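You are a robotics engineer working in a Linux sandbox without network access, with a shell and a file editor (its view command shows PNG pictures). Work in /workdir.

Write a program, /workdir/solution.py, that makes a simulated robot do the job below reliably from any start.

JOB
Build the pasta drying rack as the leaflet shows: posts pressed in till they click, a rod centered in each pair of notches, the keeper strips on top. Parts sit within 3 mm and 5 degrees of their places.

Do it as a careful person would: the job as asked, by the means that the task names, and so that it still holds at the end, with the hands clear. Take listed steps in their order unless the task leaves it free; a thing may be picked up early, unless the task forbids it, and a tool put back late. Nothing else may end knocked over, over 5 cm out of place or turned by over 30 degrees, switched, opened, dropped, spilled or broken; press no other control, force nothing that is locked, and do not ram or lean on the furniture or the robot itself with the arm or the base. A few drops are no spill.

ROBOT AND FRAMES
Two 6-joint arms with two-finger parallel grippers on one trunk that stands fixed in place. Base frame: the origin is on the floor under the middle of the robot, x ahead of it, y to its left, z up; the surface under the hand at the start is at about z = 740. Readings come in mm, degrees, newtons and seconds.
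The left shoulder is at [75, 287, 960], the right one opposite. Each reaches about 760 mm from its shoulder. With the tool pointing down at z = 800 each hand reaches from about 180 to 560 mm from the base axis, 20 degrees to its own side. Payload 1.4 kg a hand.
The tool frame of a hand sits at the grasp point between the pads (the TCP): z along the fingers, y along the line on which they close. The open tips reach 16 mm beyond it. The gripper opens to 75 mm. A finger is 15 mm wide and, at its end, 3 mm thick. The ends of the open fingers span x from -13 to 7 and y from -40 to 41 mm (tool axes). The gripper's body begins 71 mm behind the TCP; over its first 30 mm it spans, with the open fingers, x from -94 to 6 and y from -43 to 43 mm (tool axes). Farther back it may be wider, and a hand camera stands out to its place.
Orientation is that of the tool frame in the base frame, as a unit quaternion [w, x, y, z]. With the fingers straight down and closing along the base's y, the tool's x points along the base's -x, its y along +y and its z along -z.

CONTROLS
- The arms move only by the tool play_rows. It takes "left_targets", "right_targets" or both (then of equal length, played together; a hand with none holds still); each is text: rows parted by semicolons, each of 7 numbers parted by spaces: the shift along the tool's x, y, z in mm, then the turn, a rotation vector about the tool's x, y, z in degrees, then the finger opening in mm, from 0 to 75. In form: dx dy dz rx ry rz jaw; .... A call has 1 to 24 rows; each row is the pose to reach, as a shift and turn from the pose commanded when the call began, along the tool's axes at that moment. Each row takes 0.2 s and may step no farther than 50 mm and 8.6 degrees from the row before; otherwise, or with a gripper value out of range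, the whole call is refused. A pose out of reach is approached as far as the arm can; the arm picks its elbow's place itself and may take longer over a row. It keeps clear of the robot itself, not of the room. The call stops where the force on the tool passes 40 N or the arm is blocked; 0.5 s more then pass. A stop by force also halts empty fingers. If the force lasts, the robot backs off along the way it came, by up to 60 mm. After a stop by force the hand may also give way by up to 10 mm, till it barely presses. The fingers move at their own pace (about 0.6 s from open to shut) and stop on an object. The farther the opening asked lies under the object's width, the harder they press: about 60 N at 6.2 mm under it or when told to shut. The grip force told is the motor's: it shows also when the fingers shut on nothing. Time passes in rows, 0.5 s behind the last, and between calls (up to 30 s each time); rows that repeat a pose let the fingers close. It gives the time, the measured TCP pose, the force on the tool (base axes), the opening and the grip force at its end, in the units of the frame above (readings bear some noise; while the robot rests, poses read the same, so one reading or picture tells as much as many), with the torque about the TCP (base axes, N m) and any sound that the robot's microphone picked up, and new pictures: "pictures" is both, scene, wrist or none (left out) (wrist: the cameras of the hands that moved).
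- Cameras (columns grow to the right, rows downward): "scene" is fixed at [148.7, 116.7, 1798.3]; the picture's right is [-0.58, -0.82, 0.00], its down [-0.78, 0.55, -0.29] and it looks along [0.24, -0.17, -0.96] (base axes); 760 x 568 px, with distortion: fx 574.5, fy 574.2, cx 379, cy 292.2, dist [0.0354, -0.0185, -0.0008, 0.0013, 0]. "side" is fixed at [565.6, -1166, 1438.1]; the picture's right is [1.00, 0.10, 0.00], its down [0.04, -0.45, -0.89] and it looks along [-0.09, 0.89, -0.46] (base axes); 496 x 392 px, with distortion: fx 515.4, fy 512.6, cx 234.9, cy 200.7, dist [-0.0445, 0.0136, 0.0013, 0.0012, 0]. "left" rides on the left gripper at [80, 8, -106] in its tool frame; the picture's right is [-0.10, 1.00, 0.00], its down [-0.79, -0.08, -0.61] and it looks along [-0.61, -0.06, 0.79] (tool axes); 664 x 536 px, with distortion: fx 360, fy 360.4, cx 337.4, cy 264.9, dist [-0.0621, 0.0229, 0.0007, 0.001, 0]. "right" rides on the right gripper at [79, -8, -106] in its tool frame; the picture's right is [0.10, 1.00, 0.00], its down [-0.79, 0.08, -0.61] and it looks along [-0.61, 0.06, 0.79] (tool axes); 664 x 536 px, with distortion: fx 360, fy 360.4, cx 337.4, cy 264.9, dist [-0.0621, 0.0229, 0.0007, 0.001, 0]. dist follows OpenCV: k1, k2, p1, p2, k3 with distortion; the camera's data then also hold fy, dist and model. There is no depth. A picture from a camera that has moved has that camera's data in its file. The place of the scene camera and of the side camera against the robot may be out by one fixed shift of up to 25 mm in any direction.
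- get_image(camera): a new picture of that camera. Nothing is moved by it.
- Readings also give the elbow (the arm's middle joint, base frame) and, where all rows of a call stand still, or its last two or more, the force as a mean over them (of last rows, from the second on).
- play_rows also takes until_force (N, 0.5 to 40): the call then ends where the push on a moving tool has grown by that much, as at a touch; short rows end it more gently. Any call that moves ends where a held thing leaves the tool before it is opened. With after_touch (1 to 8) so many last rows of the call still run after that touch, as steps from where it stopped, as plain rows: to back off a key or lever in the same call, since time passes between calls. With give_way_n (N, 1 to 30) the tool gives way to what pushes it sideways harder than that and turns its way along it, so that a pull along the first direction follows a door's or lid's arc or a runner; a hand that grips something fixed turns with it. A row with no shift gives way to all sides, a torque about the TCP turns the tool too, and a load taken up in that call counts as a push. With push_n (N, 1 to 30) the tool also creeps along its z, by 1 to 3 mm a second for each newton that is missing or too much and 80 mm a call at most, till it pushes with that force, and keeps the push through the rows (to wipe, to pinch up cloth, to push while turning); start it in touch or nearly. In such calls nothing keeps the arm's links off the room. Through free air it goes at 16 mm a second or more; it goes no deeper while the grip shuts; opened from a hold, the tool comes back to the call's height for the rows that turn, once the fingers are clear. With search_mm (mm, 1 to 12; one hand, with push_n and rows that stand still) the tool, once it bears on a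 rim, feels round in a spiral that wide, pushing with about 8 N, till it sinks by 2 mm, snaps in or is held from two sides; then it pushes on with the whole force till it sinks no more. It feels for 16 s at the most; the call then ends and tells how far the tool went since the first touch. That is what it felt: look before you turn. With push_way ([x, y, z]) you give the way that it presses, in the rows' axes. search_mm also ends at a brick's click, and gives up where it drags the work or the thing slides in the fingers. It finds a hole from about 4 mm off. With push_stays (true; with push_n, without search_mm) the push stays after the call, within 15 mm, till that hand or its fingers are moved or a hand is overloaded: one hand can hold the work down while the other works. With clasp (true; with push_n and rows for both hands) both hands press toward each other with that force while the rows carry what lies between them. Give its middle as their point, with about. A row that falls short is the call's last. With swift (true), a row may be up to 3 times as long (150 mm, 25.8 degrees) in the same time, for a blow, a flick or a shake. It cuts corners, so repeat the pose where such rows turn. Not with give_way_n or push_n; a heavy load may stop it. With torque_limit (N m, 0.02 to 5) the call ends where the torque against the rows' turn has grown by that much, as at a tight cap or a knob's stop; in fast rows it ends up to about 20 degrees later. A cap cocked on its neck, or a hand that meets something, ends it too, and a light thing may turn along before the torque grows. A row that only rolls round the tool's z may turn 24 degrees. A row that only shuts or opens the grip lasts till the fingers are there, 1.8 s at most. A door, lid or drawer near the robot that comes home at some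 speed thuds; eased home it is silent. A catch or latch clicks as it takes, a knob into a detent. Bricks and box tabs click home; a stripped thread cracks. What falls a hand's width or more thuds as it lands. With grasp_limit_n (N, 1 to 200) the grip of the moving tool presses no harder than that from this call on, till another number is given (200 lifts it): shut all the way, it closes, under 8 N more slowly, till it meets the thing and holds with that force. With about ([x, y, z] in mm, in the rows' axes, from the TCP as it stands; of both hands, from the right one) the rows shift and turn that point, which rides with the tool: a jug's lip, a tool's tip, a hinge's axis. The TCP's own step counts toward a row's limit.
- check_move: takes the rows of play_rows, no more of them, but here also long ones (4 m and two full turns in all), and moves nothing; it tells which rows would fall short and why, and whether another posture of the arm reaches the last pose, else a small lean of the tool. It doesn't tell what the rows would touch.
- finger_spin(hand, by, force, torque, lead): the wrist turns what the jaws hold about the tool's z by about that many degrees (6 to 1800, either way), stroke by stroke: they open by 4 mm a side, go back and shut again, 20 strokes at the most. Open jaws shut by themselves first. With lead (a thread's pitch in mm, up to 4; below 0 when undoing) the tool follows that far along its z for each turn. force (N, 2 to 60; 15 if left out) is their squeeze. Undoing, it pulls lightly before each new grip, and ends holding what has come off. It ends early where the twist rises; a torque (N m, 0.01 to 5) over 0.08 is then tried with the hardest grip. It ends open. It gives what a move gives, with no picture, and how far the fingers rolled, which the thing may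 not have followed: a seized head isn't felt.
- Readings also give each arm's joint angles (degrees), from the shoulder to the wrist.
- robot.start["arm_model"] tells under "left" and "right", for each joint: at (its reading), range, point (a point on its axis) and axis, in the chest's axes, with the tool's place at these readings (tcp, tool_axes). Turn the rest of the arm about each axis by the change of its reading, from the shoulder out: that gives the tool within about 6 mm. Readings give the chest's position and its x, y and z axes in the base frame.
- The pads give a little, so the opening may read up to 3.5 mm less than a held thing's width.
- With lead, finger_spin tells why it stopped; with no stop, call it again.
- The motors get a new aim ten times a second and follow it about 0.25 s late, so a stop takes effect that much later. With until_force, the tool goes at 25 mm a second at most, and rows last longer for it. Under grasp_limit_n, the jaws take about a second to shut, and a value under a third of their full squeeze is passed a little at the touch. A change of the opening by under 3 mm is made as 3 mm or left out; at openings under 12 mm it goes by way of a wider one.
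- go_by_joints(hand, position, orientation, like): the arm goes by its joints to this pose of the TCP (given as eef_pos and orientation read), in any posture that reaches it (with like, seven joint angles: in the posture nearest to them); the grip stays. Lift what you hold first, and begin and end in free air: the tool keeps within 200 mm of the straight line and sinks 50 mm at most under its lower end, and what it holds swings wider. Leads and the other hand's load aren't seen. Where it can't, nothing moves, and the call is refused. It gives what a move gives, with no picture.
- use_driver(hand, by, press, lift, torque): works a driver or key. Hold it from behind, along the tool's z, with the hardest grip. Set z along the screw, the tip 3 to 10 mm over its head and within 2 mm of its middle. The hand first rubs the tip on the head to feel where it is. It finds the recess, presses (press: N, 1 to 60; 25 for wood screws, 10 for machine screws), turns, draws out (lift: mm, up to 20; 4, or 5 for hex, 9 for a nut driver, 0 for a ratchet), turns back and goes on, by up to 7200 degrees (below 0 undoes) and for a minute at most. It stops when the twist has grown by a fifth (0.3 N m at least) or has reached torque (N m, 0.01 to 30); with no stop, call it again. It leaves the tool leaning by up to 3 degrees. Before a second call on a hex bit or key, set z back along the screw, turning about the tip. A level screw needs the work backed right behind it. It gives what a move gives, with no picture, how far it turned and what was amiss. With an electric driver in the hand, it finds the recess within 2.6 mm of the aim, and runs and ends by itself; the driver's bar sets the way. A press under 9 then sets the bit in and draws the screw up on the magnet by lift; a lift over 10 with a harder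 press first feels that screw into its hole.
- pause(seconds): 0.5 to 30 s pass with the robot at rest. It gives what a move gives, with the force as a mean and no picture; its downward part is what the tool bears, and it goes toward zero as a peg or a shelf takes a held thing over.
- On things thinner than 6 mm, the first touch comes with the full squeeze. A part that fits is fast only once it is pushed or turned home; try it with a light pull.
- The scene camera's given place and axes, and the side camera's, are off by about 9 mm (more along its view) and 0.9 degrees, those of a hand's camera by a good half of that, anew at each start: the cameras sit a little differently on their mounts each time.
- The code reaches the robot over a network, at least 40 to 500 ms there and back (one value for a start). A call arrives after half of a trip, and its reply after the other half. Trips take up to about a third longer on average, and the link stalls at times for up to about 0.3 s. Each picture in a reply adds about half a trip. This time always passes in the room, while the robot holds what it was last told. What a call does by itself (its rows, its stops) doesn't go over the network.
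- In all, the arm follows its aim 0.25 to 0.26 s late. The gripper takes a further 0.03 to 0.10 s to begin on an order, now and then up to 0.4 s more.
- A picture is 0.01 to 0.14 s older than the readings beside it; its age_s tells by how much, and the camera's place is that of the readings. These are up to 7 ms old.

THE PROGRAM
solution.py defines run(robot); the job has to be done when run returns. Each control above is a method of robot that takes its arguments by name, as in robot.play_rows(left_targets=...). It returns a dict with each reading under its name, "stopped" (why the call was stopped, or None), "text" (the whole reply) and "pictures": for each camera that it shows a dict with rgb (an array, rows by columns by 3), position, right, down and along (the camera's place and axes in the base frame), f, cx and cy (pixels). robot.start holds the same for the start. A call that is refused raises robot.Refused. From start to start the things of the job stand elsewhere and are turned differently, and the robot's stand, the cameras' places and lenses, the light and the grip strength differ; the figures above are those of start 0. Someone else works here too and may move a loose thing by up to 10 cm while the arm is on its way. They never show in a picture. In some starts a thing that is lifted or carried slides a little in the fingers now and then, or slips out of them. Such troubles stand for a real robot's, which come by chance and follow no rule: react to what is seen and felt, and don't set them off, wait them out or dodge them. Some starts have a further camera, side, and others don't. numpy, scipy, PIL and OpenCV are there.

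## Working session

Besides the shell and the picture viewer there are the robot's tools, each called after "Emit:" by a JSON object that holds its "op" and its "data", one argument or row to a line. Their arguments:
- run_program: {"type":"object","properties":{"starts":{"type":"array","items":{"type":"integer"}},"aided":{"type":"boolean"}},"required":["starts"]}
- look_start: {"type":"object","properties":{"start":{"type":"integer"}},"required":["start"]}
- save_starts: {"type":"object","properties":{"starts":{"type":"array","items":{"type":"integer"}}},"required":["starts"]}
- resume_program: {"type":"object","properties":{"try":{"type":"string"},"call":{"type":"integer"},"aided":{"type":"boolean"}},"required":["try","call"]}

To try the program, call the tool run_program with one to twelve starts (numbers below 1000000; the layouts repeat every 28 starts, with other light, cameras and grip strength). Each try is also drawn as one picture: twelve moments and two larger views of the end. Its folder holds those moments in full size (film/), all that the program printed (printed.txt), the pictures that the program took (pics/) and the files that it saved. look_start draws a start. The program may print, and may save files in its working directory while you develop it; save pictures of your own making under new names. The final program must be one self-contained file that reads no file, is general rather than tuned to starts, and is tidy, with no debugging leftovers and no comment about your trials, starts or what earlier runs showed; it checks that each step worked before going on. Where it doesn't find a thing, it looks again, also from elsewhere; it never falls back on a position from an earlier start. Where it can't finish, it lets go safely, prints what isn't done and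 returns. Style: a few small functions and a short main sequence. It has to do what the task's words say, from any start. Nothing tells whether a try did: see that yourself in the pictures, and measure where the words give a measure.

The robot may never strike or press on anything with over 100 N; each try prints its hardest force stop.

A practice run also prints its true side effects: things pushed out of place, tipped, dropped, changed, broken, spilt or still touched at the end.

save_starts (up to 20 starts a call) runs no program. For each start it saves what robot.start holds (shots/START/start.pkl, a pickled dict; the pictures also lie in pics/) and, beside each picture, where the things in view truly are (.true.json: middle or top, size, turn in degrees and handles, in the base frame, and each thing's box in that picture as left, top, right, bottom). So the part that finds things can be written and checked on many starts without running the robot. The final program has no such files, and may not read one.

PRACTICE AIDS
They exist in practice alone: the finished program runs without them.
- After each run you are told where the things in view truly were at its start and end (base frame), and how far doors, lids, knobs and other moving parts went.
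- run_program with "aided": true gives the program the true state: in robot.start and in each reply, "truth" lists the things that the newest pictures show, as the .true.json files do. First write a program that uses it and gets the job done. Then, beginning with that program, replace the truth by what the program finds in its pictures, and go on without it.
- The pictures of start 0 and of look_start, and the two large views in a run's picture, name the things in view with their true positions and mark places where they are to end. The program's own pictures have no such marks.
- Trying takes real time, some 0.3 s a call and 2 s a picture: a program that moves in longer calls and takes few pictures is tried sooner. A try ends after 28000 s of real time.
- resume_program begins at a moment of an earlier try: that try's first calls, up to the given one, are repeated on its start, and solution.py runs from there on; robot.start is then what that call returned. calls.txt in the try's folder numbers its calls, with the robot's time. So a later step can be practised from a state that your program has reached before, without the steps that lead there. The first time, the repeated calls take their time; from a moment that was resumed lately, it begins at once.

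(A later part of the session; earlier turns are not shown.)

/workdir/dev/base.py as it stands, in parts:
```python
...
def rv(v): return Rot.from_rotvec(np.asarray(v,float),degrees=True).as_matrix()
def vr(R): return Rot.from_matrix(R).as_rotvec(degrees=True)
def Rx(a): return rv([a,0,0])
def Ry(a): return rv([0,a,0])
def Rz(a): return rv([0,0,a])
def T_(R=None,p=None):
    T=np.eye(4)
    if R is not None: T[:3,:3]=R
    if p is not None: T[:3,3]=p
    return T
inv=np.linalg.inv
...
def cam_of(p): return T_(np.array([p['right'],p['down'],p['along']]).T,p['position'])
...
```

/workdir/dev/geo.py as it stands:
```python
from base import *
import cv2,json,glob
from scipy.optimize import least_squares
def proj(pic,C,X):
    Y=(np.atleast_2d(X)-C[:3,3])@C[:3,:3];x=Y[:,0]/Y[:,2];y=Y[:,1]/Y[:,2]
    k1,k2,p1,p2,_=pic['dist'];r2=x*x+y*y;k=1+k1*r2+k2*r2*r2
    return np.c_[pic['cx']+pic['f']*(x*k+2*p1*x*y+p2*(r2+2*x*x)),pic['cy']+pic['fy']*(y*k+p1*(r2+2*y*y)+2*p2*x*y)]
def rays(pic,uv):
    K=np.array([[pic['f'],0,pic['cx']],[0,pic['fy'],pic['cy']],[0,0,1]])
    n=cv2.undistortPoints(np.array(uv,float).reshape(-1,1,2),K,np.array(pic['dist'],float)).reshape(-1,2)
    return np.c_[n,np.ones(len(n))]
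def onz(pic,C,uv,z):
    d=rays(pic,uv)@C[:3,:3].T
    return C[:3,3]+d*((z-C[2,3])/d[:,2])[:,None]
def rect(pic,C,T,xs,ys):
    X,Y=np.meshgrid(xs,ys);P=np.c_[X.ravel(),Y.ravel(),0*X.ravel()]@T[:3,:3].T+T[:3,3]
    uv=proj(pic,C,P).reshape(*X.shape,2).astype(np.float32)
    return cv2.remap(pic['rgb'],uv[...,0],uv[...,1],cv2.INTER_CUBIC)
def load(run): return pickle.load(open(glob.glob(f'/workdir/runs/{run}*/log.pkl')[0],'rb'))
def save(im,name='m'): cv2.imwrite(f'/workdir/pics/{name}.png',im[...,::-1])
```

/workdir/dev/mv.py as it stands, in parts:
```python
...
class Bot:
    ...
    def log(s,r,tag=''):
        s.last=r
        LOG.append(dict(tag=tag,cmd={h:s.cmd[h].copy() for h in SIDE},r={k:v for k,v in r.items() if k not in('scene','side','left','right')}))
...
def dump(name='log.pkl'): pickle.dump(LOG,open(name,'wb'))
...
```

View /workdir/pics/m.png

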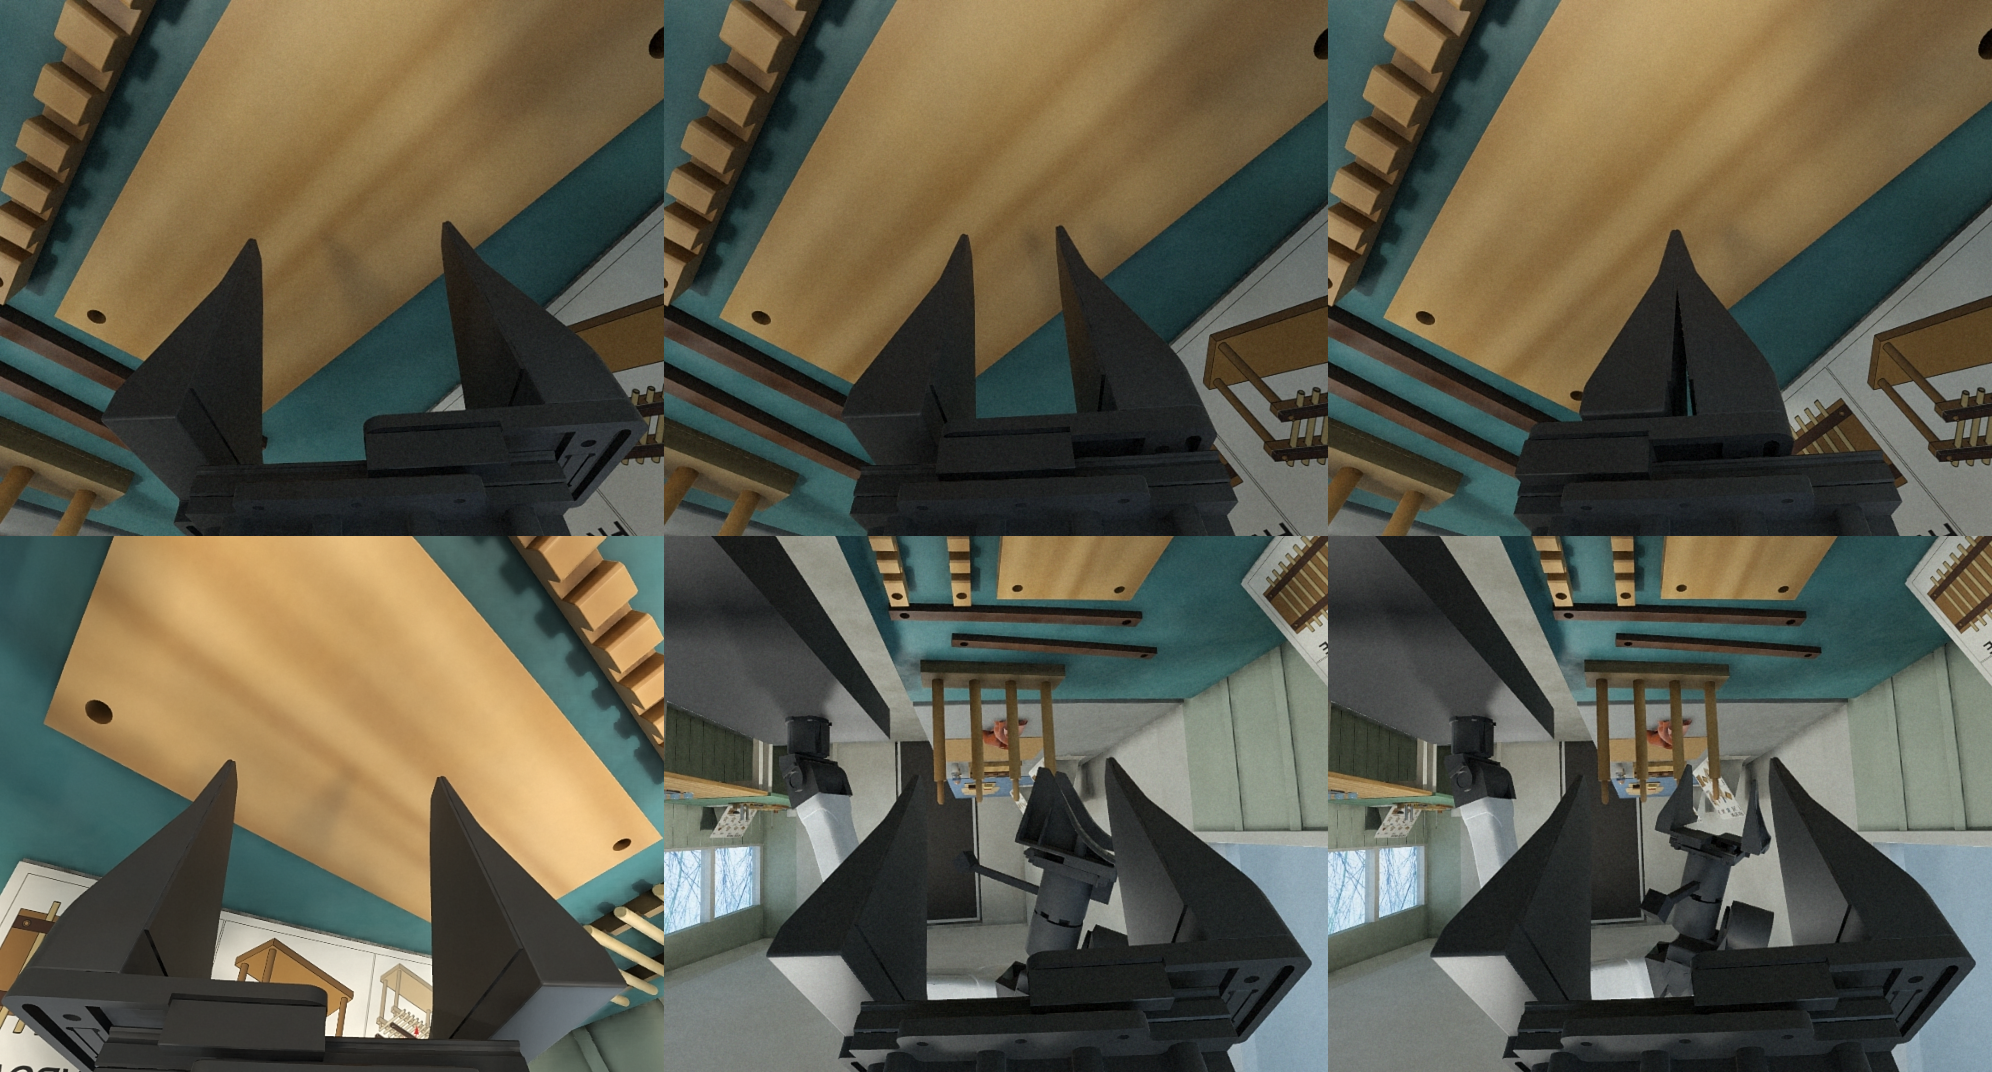

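```bash
cd /workdir/dev && cat > vis.py <<'E'
from base import *
import cv2
X_,Y_,Z_=np.eye(3)
OUTLINE,CREASE,HOLE,FINGER=range(4)
def move(T,P): return np.asarray(P)@T[:3,:3].T+T[:3,3]
def unit(v): return v/np.maximum(np.linalg.norm(v,axis=-1,keepdims=True),1e-9)
def nudge(d): return T_(rv(d[3:]),d[:3])

class Shape:
    def __init__(s):
        s.edges=[];s.rings=[];s.solids=[]
    def line(s,a,b,n1,n2,step=3.,kind=OUTLINE,margin=1.5):
        a,b=np.array(a,float),np.array(b,float);L=np.linalg.norm(b-a);t=(b-a)/L
        for d in np.linspace(margin,L-margin,max(2,int(L/step))): s.edges.append([*(a+d*t),*t,*n1,*n2,kind])
    def box(s,lo,hi,step=3.):
        lo,hi=np.array(lo,float),np.array(hi,float);I=np.eye(3)
        for i in range(3):
            j,k=(i+1)%3,(i+2)%3
            for u in (0,1):
                for v in (0,1):
                    a=lo.copy();a[j]=(lo,hi)[u][j];a[k]=(lo,hi)[v][k];b=a.copy();b[i]=hi[i]
                    s.line(a,b,I[j]*(2*u-1),I[k]*(2*v-1),step)
        s.solids.append((lo,hi,False));return s
    def circle(s,c,r,up,kind,n=20):
        for a in np.arange(n)*2*np.pi/n:
            o=np.array([np.cos(a),np.sin(a),0])
            s.edges.append([*(c+r*o),*np.cross(Z_,o),0,0,up,*(-o if kind==HOLE else o),kind])
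    def barrel(s,z0,z1,r,r1=None):
        r1=r if r1 is None else r1
        n=max(2,int((z1-z0)/2.5))
        for f in (np.arange(n)+.5)/n: s.rings.append([z0+f*(z1-z0),r+f*(r1-r),(r1-r)/(z1-z0)])
        m=min(r,r1);s.solids.append((np.array([-m,-m,z0]),np.array([m,m,z1]),True))
    def done(s):
        s.edges=np.array(s.edges).reshape(-1,13);s.rings=np.array(s.rings).reshape(-1,3);return s
    def seen_from(s,eye):
        """points, tangents, outward directions and kinds of the edges that face the eye"""
        P,t,n1,n2=np.split(s.edges[:,:12],4,1);kind=s.edges[:,12].astype(int)
        v=unit(eye-P);a,b=(v*n1).sum(1),(v*n2).sum(1)
        keep=np.where(kind==HOLE,a>.2,np.maximum(a,b)>.1)
        out=np.where((kind==HOLE)[:,None],n2,n1+n2)
        kind=np.where((kind==OUTLINE)&(np.minimum(a,b)>0.02),CREASE,kind)
        keep&=~((kind==CREASE)&(np.minimum(a,b)<.1))
        res=[(P[keep],t[keep],out[keep],kind[keep])]
        z,r,slope=s.rings.T;d=np.hypot(*eye[:2])
        if len(z) and d>r.max()+5:
            for sign in (-1,1):
                ang=np.arctan2(eye[1],eye[0])+sign*np.arccos(np.clip((r+slope*(eye[2]-z))/d,-1,1))
                o=np.c_[np.cos(ang),np.sin(ang),0*ang]
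                res.append((o*r[:,None]+np.outer(z,Z_),Z_+o*slope[:,None],o,np.full(len(z),OUTLINE)))
        return [np.concatenate(x) for x in zip(*res)]
    def hides(s,P,eye,grow=-.4):
        D=eye-P;D=np.where(np.abs(D)<1e-6,1e-6,D);hit=np.zeros(len(P),bool)
        for lo,hi,rnd in s.solids:
            a,b=(lo-grow-P)/D,(hi+grow-P)/D;t0,t1=np.minimum(a,b).max(1),np.maximum(a,b).min(1)
            if rnd:
                dd=(D[:,:2]**2).sum(1);m=-(P[:,:2]*D[:,:2]).sum(1)/dd
                w=m*m-((P[:,:2]**2).sum(1)-(hi[0]+grow)**2)/dd
                root=np.sqrt(np.abs(w))*np.sign(w);t0,t1=np.maximum(t0,m-root),np.minimum(t1,m+root)
            hit|=(t1>t0)&(t1>0)&(t0<1)
        return hit

def project(pic,C,X):
    Y=(X-C[:3,3])@C[:3,:3];z=np.maximum(Y[:,2],1e-3);x=np.clip(Y[:,0]/z,-3,3);y=np.clip(Y[:,1]/z,-3,3)
    k1,k2,p1,p2,_=pic['dist'];r2=x*x+y*y;rr=np.minimum(r2,2.5);k=1+k1*rr+k2*rr*rr
    return np.c_[pic['cx']+pic['f']*(x*k+2*p1*x*y+p2*(r2+2*x*x)),pic['cy']+pic['fy']*(y*k+p1*(r2+2*y*y)+2*p2*x*y)]

def warmth(c):
    return (c[...,0]-.5*(c[...,1]+c[...,2]))/(c.sum(-1)/3+12)

def edge_profiles(img,uv,n,kind,reach):
    """how much each place along the normals looks like the expected edge"""
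    s=np.arange(-reach-4,reach+4.01,.5);t=n[:,::-1]*[1,-1]
    prof=0
    for k in (-1,0,1):
        xy=((uv+k*t)[:,None]+s[None,:,None]*n[:,None]).astype(np.float32)
        prof=prof+cv2.remap(img,xy[...,0],xy[...,1],cv2.INTER_LINEAR,borderMode=cv2.BORDER_REPLICATE)/3
    m=len(s);cut=lambda A,o:A[:,8+o:m-8+o]
    grad=np.zeros(prof.shape[:2],np.float32);grad[:,2:-2]=np.linalg.norm(prof[:,4:]+prof[:,3:-1]-prof[:,1:-3]-prof[:,:-4],axis=2)/2
    w=warmth(prof);lum=prof.mean(2)
    wi,wo,li,lo=cut(w,-4),cut(w,4),cut(lum,-4),cut(lum,4)
    g,gm,gp=cut(grad,0),cut(grad,-1),cut(grad,1)
    peak=(g>gm)&(g>=gp)&(g>=cut(grad,-2))&(g>=cut(grad,2))
    ramp=lambda x,a,b:np.clip((x-a)/(b-a),0,1)
    contrast=g/(li+lo+30)*2
    wood=ramp(wi,.04,.14);shade=ramp(contrast,.06,.2)
    k=kind[:,None]
    like=np.where(k==OUTLINE,wood*np.maximum(ramp(wi-wo,.08,.3)*ramp(wo,.3,.1)*ramp(contrast,.04,.12),.5*shade*ramp(wo,.04,.14)),
         np.where(k==CREASE,.6*wood*shade*ramp(wo,.04,.14),
         np.where(k==HOLE,wood*ramp((li-lo)/(li+5),.1,.35),
                  ramp(np.abs(wi),.25,.15)*ramp(li,130,90)*ramp(contrast,.08,.25))))
    where=s[8:-8]+.25*(gm-gp)/np.minimum(gm-2*g+gp,-1e-3)*peak
    like=like*peak
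    best=np.argsort(-like,1)[:,:max(3,int(reach//3))]
    return np.take_along_axis(where,best,1),np.take_along_axis(like,best,1)

class Frame:
    def __init__(s,world,local,sigma,parent=None,shape=None,name=''):
        s.world,s.shape,s.name=world,shape,name;s.at=world.add(s,6);s.place(local,sigma,parent)
    def place(s,local,sigma,parent=None):
        s.local,s.parent=local.copy(),parent;s.world.forget(s.at,sigma)
    def pose(s): return s.local if s.parent is None else s.parent.pose()@s.local
    def shift(s,d): s.local=s.local@nudge(d)
    def state(s): return s.local
    def restore(s,v): s.local=v
    def derive(s,X,g,J):
        T=s.pose();J[:,s.at]+=np.c_[g@T[:3,:3],np.radians(np.cross(X-T[:3,3],g))@T[:3,:3]]
        if s.parent is not None: s.parent.derive(X,g,J)

class World:
    def __init__(s):
        s.P=np.zeros((0,0));s.frames=[];s.rng=np.random.default_rng(0)
    def add(s,frame,n):
        s.frames.append(frame);s.P=np.pad(s.P,(0,n));return np.arange(len(s.P)-n,len(s.P))
    def forget(s,at,sigma):
        s.P[at]=0;s.P[:,at]=0;s.P[at,at]=np.square(sigma)+1e-8
    def blur(s,at,sigma): s.P[at,at]+=np.square(sigma)
    def shift(s,d):
        for f in s.frames: f.shift(d[f.at])
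    def edges(s,pic,cam,parts,blockers,mask):
        C=cam.pose();eye=C[:3,3];out=[];h,w=pic['rgb'].shape[:2]
        for i,part in enumerate(parts):
            T=part.pose();P,t,o,kind=part.shape.seen_from(move(inv(T),eye))
            X=move(T,P);uv=project(pic,C,X)
            ok=(uv[:,0]>4)&(uv[:,0]<w-5)&(uv[:,1]>4)&(uv[:,1]<h-5)
            if mask is not None: ok[ok]=mask[uv[ok,1].astype(int),uv[ok,0].astype(int)]==0
            out.append((X[ok],t[ok]@T[:3,:3].T,o[ok]@T[:3,:3].T,kind[ok],uv[ok],np.full(ok.sum(),i)))
        X,t,o,kind,uv,who=[np.concatenate(x) for x in zip(*out)]
        G=np.stack([project(pic,C,X+.1*e)-uv for e in np.eye(3)],2)*10
        tt=np.einsum('nij,nj->ni',G,t);n=unit(tt)[:,::-1]*[1,-1]
        n*=np.where(np.einsum('ni,nij,nj->n',n,G,o)<0,-1,1)[:,None]
        ok=np.ones(len(X),bool)
        for T,shape in blockers:
            I=inv(T);ok[ok]=~shape.hides(move(I,X[ok]),move(I,eye))
        g=np.einsum('ni,nij->nj',n,G)[ok];X,who=X[ok],who[ok]
        weight=np.minimum(1,np.linalg.norm(tt[ok],axis=1)*.75)
        J=np.zeros((len(X),len(s.P)));cam.derive(X,-g,J)
        for i,part in enumerate(parts):
            k=np.flatnonzero(who==i);Jp=np.zeros((len(k),len(s.P)));part.derive(X[k],g[k],Jp);J[k]+=Jp
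        return uv[ok],n[ok],kind[ok],who,weight,J,X
    def guess(s,A,u0,where,like,weight):
        """best of many poses, each drawn by taking some edges at their word"""
        U,sv,Vt=np.linalg.svd(A,full_matrices=False);k=max(1,int((np.abs(U*sv).max(0)>.4).sum()))
        B=U[:,:k]*sv[:k];m=-Vt[:k]@u0;rng=s.rng;tries=[np.zeros((1,k)),m[None]]
        appeal=like.max(1)*weight
        for _ in range(30):
            Z=np.tile(m,(12,1));S=np.eye(k)
            for _ in range(min(k+4,20)):
                var=((B@S)*B).sum(1);p=appeal*np.minimum(var,25)*(var>.5)
                if p.sum()<=0: break
                i=rng.choice(len(p),p=p/p.sum());e=where[i]-(Z@B[i])[:,None]
                odds=np.log(like[i]+1e-9)-e*e/(2*var[i]+1)+rng.gumbel(size=e.shape)
                e=e[np.arange(len(Z)),odds.argmax(1)]*(odds.max(1)>-5)
                K=S@B[i]/(var[i]+.3);Z=Z+np.outer(e,K);S=S-np.outer(K,S@B[i])
            tries.append(Z)
        Z=np.vstack(tries)
        def score(Z):
            e=where[None]-(Z@B.T).astype(np.float32)[:,:,None]
            return ((like*np.exp(-e*e/3)).max(2)*weight).sum(1)-((Z-m)**2).sum(1)*1.0
        top=[]
        for z in Z[np.argsort(-score(Z))[:8]]:
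            for width in (2,1.5,1,1):
                r,w=s.match(where-(B@z)[:,None],like,width);w=w*weight
                z=np.linalg.solve(np.eye(k)+(B.T*w)@B,m+(B.T*w)@(r+B@z))
            top.append(z)
        top=np.array(top);return Vt[:k].T@top[score(top).argmax()]
    @staticmethod
    def match(where,like,width):
        v=like*np.exp(-where**2/(2*width**2));j=v.argmax(1);i=np.arange(len(j));return where[i,j],v[i,j]
    def fit(s,pic,cam,parts,blockers,mask=None):
        img=pic['rgb'].astype(np.float32);S=np.linalg.cholesky(s.P+1e-9*np.eye(len(s.P)));u=np.zeros(len(S))
        for it in range(5):
            uv,n,kind,who,weight,J,X=s.edges(pic,cam,parts,blockers(),mask)
            if len(uv)<8: s.shift(-S@u);return None
            A=J@S;spread=np.percentile(np.linalg.norm(A,axis=1),95)
            reach=int(np.clip(3*spread,5,60)) if it==0 else int(np.clip(1.5*spread,5,25)) if it==1 else 4
            where,like=edge_profiles(img,uv,n,kind,reach)
            du=s.guess(A,u,where,like,weight) if it<2 and spread>1 else 0*u
            for width in (1.5,1,.8):
                r,w=s.match(where-(A@du)[:,None],like,width);W=w*weight/1.0**2
                H=np.eye(len(u))+(A.T*W)@A;du=np.linalg.solve(H,(A.T*W)@(r+A@du)-u)
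            u=u+du;s.shift(S@du)
        s.P=S@np.linalg.solve(H,S.T)
        hit=(w>.15)&(np.abs(r)<1.3)
        return dict(uv=uv,n=n,kind=kind,who=who,r=r,w=w,hit=hit,weight=weight,X=X,u=u)
def draw(pic,res,scale=1):
    im=cv2.resize(pic['rgb'],None,fx=scale,fy=scale,interpolation=cv2.INTER_CUBIC)
    if res is not None:
      for p,h in zip(res['uv'],res['hit']):
        x,y=np.round((p+.5)*scale-.5).astype(int);im[y:y+1+(scale>1),x:x+1+(scale>1)]=(0,255,0) if h else (255,0,255)
    return im

SPAN=160;GAUGE=60
def base_shape(holes=True):
    s=Shape().box([-180,-85,0],[180,85,27],4)
    if holes:
      for x in (-SPAN,SPAN):
        for y in (-GAUGE,GAUGE): s.circle(np.array([x,y,27]),6.5,1,HOLE)
    return s.done()
def bar_shape(h,holes=True):
    s=Shape().box([-180,-11,0],[180,11,h])
    if holes:
      for x in (-SPAN,SPAN): s.circle(np.array([x,0,h]),6.5,1,HOLE)
    return s.done()
def rod_shape():
    s=Shape();s.barrel(-110,110,6)
    for e in (-1,1): s.circle(np.array([0,0,110*e]),6,e,OUTLINE)
    return s.done()
def post_shape():
    s=Shape();s.barrel(0,186,11);s.barrel(186,222,6);s.barrel(222,228,6,3.5)
    s.circle(np.array([0,0,186]),11,1,OUTLINE);s.circle(np.array([0,0,228]),3.5,1,OUTLINE,10)
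    return s.done()
E
cat > t.py <<'E'
from vis import *
from geo import load,save,rect
L=load('003');truth=L[0]['r']['truth']
def mk(truth,holes):
    W=World();parts=[]
    for t in truth:
        c=np.array(t['centre']);n=t['name'];R=Rz(t['yaw']);pl=[.5,.5,0,0,0,.4]
        if n=='pasta rack base': parts.append(Frame(W,T_(R,[c[0],c[1],740]),pl,shape=base_shape(holes),name=n))
        if n=='notched rail': parts.append(Frame(W,T_(R,[c[0],c[1],740]),pl,shape=bar_shape(22,holes),name=n))
        if n=='keeper strip': parts.append(Frame(W,T_(R,[c[0],c[1],740]),pl,shape=bar_shape(12,holes),name=n))
        if n=='drying rod': parts.append(Frame(W,T_(R@Ry(90),c),[.3,.5,.5,.4,0,0],shape=rod_shape(),name=n))
    return W,parts
W,parts=mk(truth,False);cam=Frame(W,np.eye(4),1)
ims=[];rs=[]
for i in (3,4,6,7,11):
    pic=L[i]['r']['pictures']['left'];C=cam_of(pic);C[:3,:3]=Rot.from_matrix(C[:3,:3]).as_matrix();cam.place(C,[10,10,10,2,2,2])
    mask=np.zeros((536,664),np.uint8);cv2.fillPoly(mask,[np.array([[236,245],[250,420],[425,410],[415,230],[590,420],[520,535],[140,535],[80,415]])],1)
    t0=time.time();res=W.fit(pic,cam,parts,lambda:[(p.pose(),p.shape) for p in parts],mask);D=inv(C)@cam.pose()
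    print(i,time.time()-t0,res['hit'].mean(),cam.pose()[:3,3]-C[:3,3],vr(cam.pose()[:3,:3]@C[:3,:3].T));ims.append(draw(pic,res));rs.append((pic,cam.pose()))
ims.append(ims[0]*0)
save(np.vstack([np.hstack(ims[:3]),np.hstack(ims[3:])]))
E
python3 t.py
```

```text
3 0.2034902572631836 0.9396825396825397 [-5.71  3.15  6.85] [1.11 2.62 1.79]
4 0.2860713005065918 0.9192364170337739 [-7.77  0.28  5.01] [0.37 2.23 1.63]
6 0.5501911640167236 0.8333333333333334 [-4.69 -0.36  7.68] [0.07 2.96 1.57]
7 0.4067373275756836 0.7955846279640229 [-5.12  1.4   8.12] [0.21 2.96 1.75]
11 0.49054384231567383 0.9398592450415867 [-4.98  0.3   6.84] [0.36 2.68 1.58]
```

View /workdir/pics/m.png

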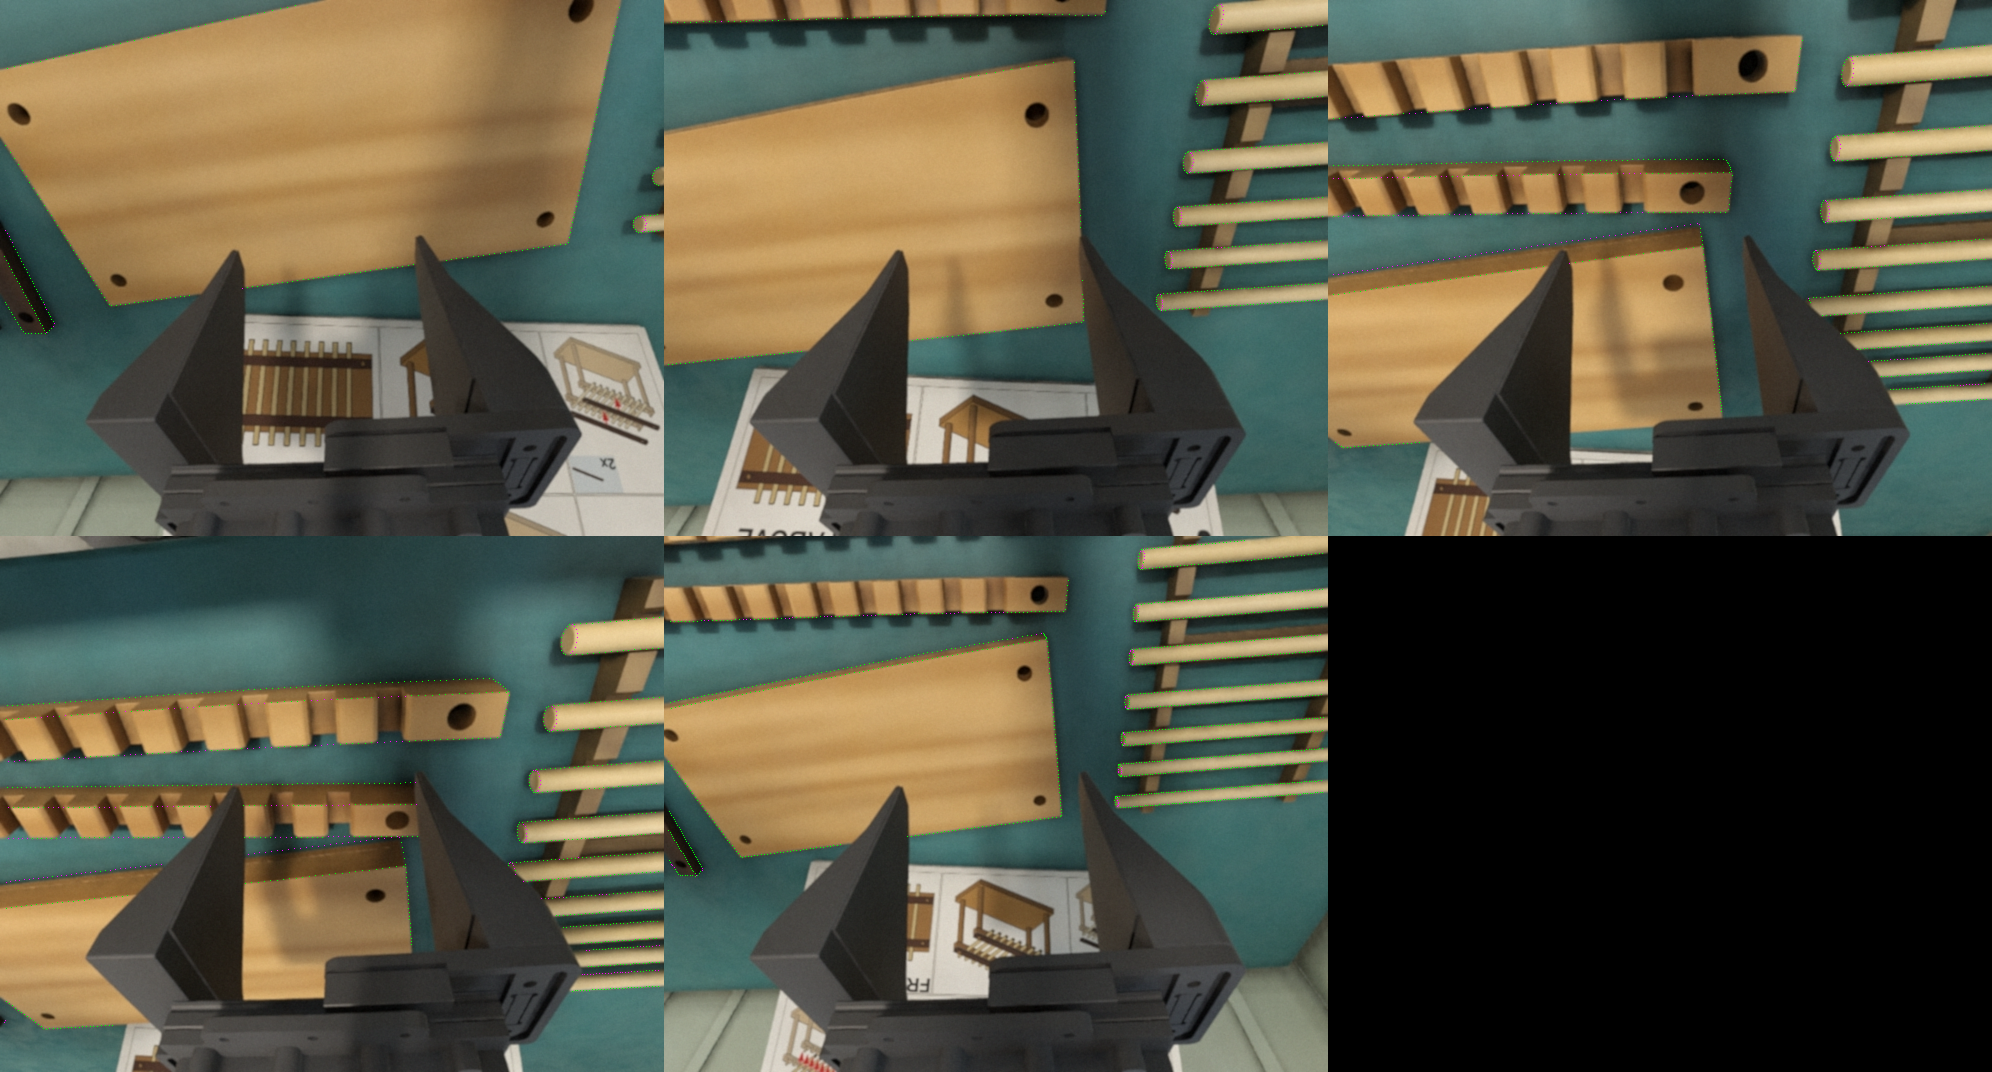

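```bash
cd /workdir/dev && cat > cal0.py <<'E'
from vis import *
from geo import load,save,rect
def mk(truth,holes):
    W=World();parts=[]
    for t in truth:
        c=np.array(t['centre']);n=t['name'];R=Rz(t['yaw']);pl=[.5,.5,0,0,0,.4]
        if n=='pasta rack base': parts.append(Frame(W,T_(R,[c[0],c[1],740]),pl,shape=Shape().box([-180,-85,3],[180,85,27],4).done() if not holes else base_shape(),name=n))
        if n=='notched rail': parts.append(Frame(W,T_(R,[c[0],c[1],740]),pl,shape=bar_shape(22,holes),name=n))
        if n=='keeper strip': parts.append(Frame(W,T_(R,[c[0],c[1],740]),pl,shape=bar_shape(12,holes),name=n))
        if n=='drying rod': parts.append(Frame(W,T_(R@Ry(90),c),[.3,.5,.5,.4,0,0],shape=rod_shape(),name=n))
    return W,parts
def ownmask(pic):
    im=cv2.blur(pic['rgb'],(3,3)).astype(np.float32);m=np.zeros((536,664),np.uint8)
    cv2.fillPoly(m,[np.array([[215,200],[285,200],[285,420],[405,410],[405,200],[470,200],[664,380],[664,535],[0,535],[0,400]])],1)
    return m
if __name__=='__main__':
  L=load('006');W,parts=mk(L[0]['r']['truth'],False);cam=Frame(W,np.eye(4),1);rs=[]
  for e in L:
    if e['tag'] not in('cal','back'): continue
    for h,pic in e['r']['pictures'].items():
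        C=cam_of(pic);C[:3,:3]=Rot.from_matrix(C[:3,:3]).as_matrix();cam.place(C,[10,10,10,2,2,2])
        res=W.fit(pic,cam,parts,lambda:[(p.pose(),p.shape) for p in parts],ownmask(pic))
        if res and res['hit'].mean()>.6: rs.append((pic,cam.pose()))
        else: print('bad',res and res['hit'].mean())
  pickle.dump((rs,[(p.name,p.pose()) for p in parts]),open('cal0.pkl','wb'))
E
python3 cal0.py; cat > t.py <<'E'
from vis import *
from geo import load,save,rect,proj
from cal0 import ownmask
rs,parts=pickle.load(open('cal0.pkl','rb'))
def avg(T,xs,ys,mincos=.6):
    acc=[]
    for pic,C in rs:
        c=move(T,[xs.mean(),ys.mean(),0]);v=C[:3,3]-c
        if unit(v)@T[:3,2]<mincos or np.linalg.norm(v)>420 or -v@C[:3,2]<50: continue
        im=rect(pic,C,T,xs,ys).astype(float);m=rect(dict(pic,rgb=1-ownmask(pic)),C,T,xs,ys)
        im[m==0]=np.nan;acc.append(im)
    return np.nan_to_num(np.nanmedian(acc,0)).astype(np.uint8)
def grid(im,xs,ys,step=5):
    for i,x in enumerate(xs):
        if abs(x/step-round(x/step))<1e-3:
            im[:6 if round(x)%10 else 12,i]=255
            if round(x)%10==0: cv2.putText(im,'%d'%round(x),(i+2,24),0,.4,(255,255,0))
    for i,y in enumerate(ys):
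        if abs(y/step-round(y/step))<1e-3:
            im[i,:6 if round(y)%10 else 12]=255
            if round(y)%10==0: cv2.putText(im,'%d'%round(y),(14,i+4),0,.4,(255,255,0))
    return im
def hole(im,xs,ys):
    g=im.astype(float).mean(2);bg=np.median(g);lo=np.percentile(g,8);m=g<(bg+lo)/2
    n,lab,st,ce=cv2.connectedComponentsWithStats(m.astype(np.uint8));k=lab[len(ys)//2,len(xs)//2]
    return xs[0]+ce[k][0]/10,ys[0]+ce[k][1]/10,2*np.sqrt(st[k,4]/np.pi)/10
import warnings;warnings.simplefilter('ignore')
out=[]
for n,T in parts[:5]:
    h={'pasta rack base':27,'notched rail':22,'keeper strip':12}[n]
    for x in (-160,160):
        for y in ((-60,60) if h==27 else (0,)):
            xs=x+np.arange(-120,121)/10;ys=y+np.arange(-100,101)/10
            try: print(n,np.array(hole(avg(T@T_(None,[0,0,h]),xs,ys),xs,ys)))
            except Exception as e: print(n,'-')
xs=np.arange(0,1900)/10;ys=np.arange(-150,150)/10
T=parts[1][1];out.append(grid(avg(T@T_(None,[0,0,22]),xs,ys,.8),xs,ys))
ys=np.arange(-20,280)/10
for T in (parts[1][1],parts[3][1]):
  for s in (0,180):
    try:
        im=avg(T@T_(Rz(s))@T_(Rx(90),[0,-11,0]),xs,ys,.3)
        if im.ndim==3: out.append(grid(im,xs,ys))
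    except Exception as e: pass
ys=np.arange(-20,300)/10
out.append(grid(avg(parts[0][1]@T_(Rx(90),[0,-85,0]),xs,ys,.25),xs,ys))
save(np.vstack(out))
E
python3 t.py
```

```text
bash:  1408 Killed                     python3 t.py
```

View /workdir/pics/m.png

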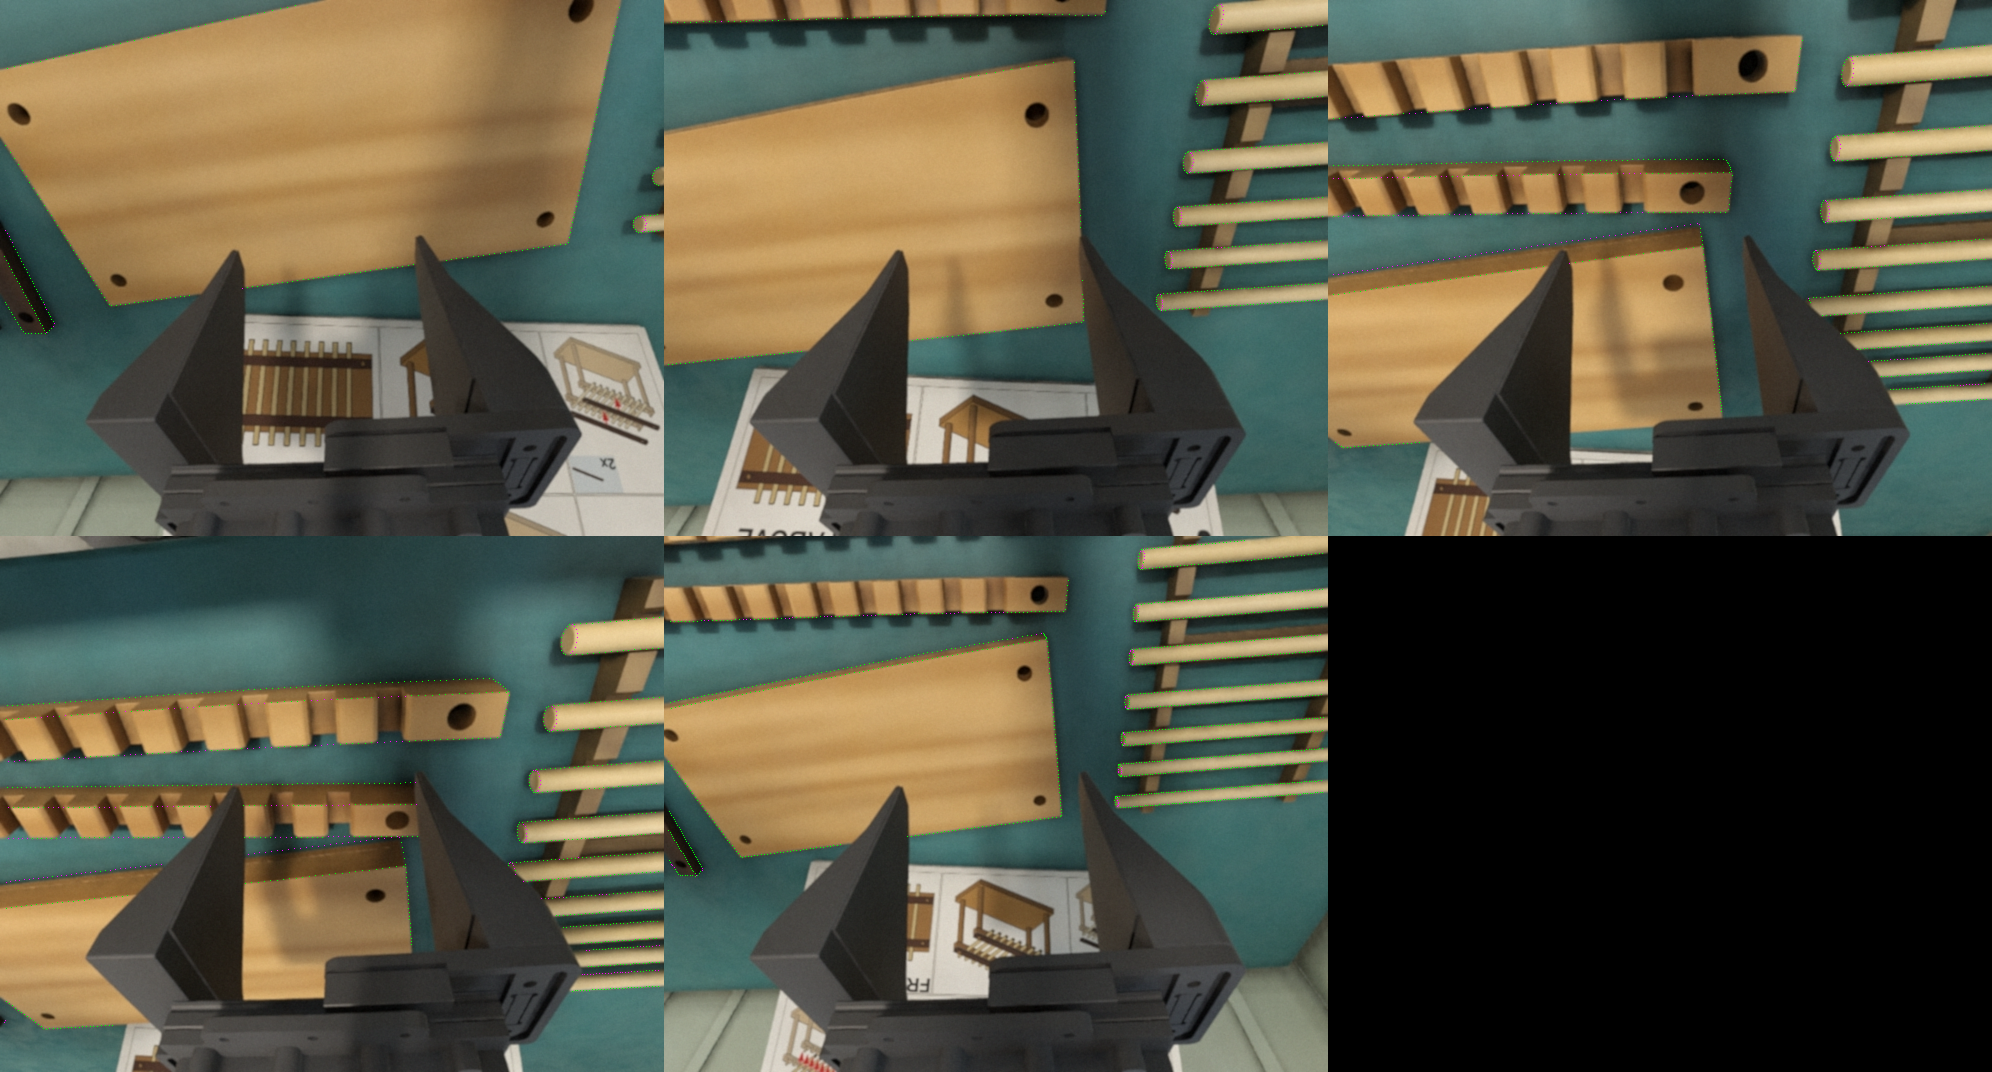

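```bash
cd /workdir/dev && python3 - <<'E'
s=open('t.py').read()
s=s.replace("""        im=rect(pic,C,T,xs,ys).astype(float);m=rect(dict(pic,rgb=1-ownmask(pic)),C,T,xs,ys)
        im[m==0]=np.nan;acc.append(im)
    return np.nan_to_num(np.nanmedian(acc,0)).astype(np.uint8)""","""        im=rect(pic,C,T,xs,ys).astype(float);m=rect(dict(pic,rgb=1-ownmask(pic)),C,T,xs,ys)[...,None]/np.linalg.norm(v)**4
        acc=acc+im*m;ww=ww+m
    return (acc/(ww+1e-30)).astype(np.uint8)""").replace("acc=[]","acc=0;ww=0")
open('t.py','w').write(s)
E
python3 t.py
```

```text
pasta rack base [-160.23  -62.35   12.42]
pasta rack base [-160.28   61.83   12.34]
pasta rack base [160.03 -62.19  12.45]
pasta rack base [160.02  62.09  12.47]
notched rail [-160.23   -0.23   13.  ]
notched rail [160.02  -0.02  13.  ]
keeper strip [-156.1     0.29   19.65]
keeper strip [160.36  -0.    12.93]
notched rail [-160.2    -0.13   13.08]
notched rail [160.11  -0.06  13.09]
keeper strip [-159.27   -2.03   14.4 ]
keeper strip -
```

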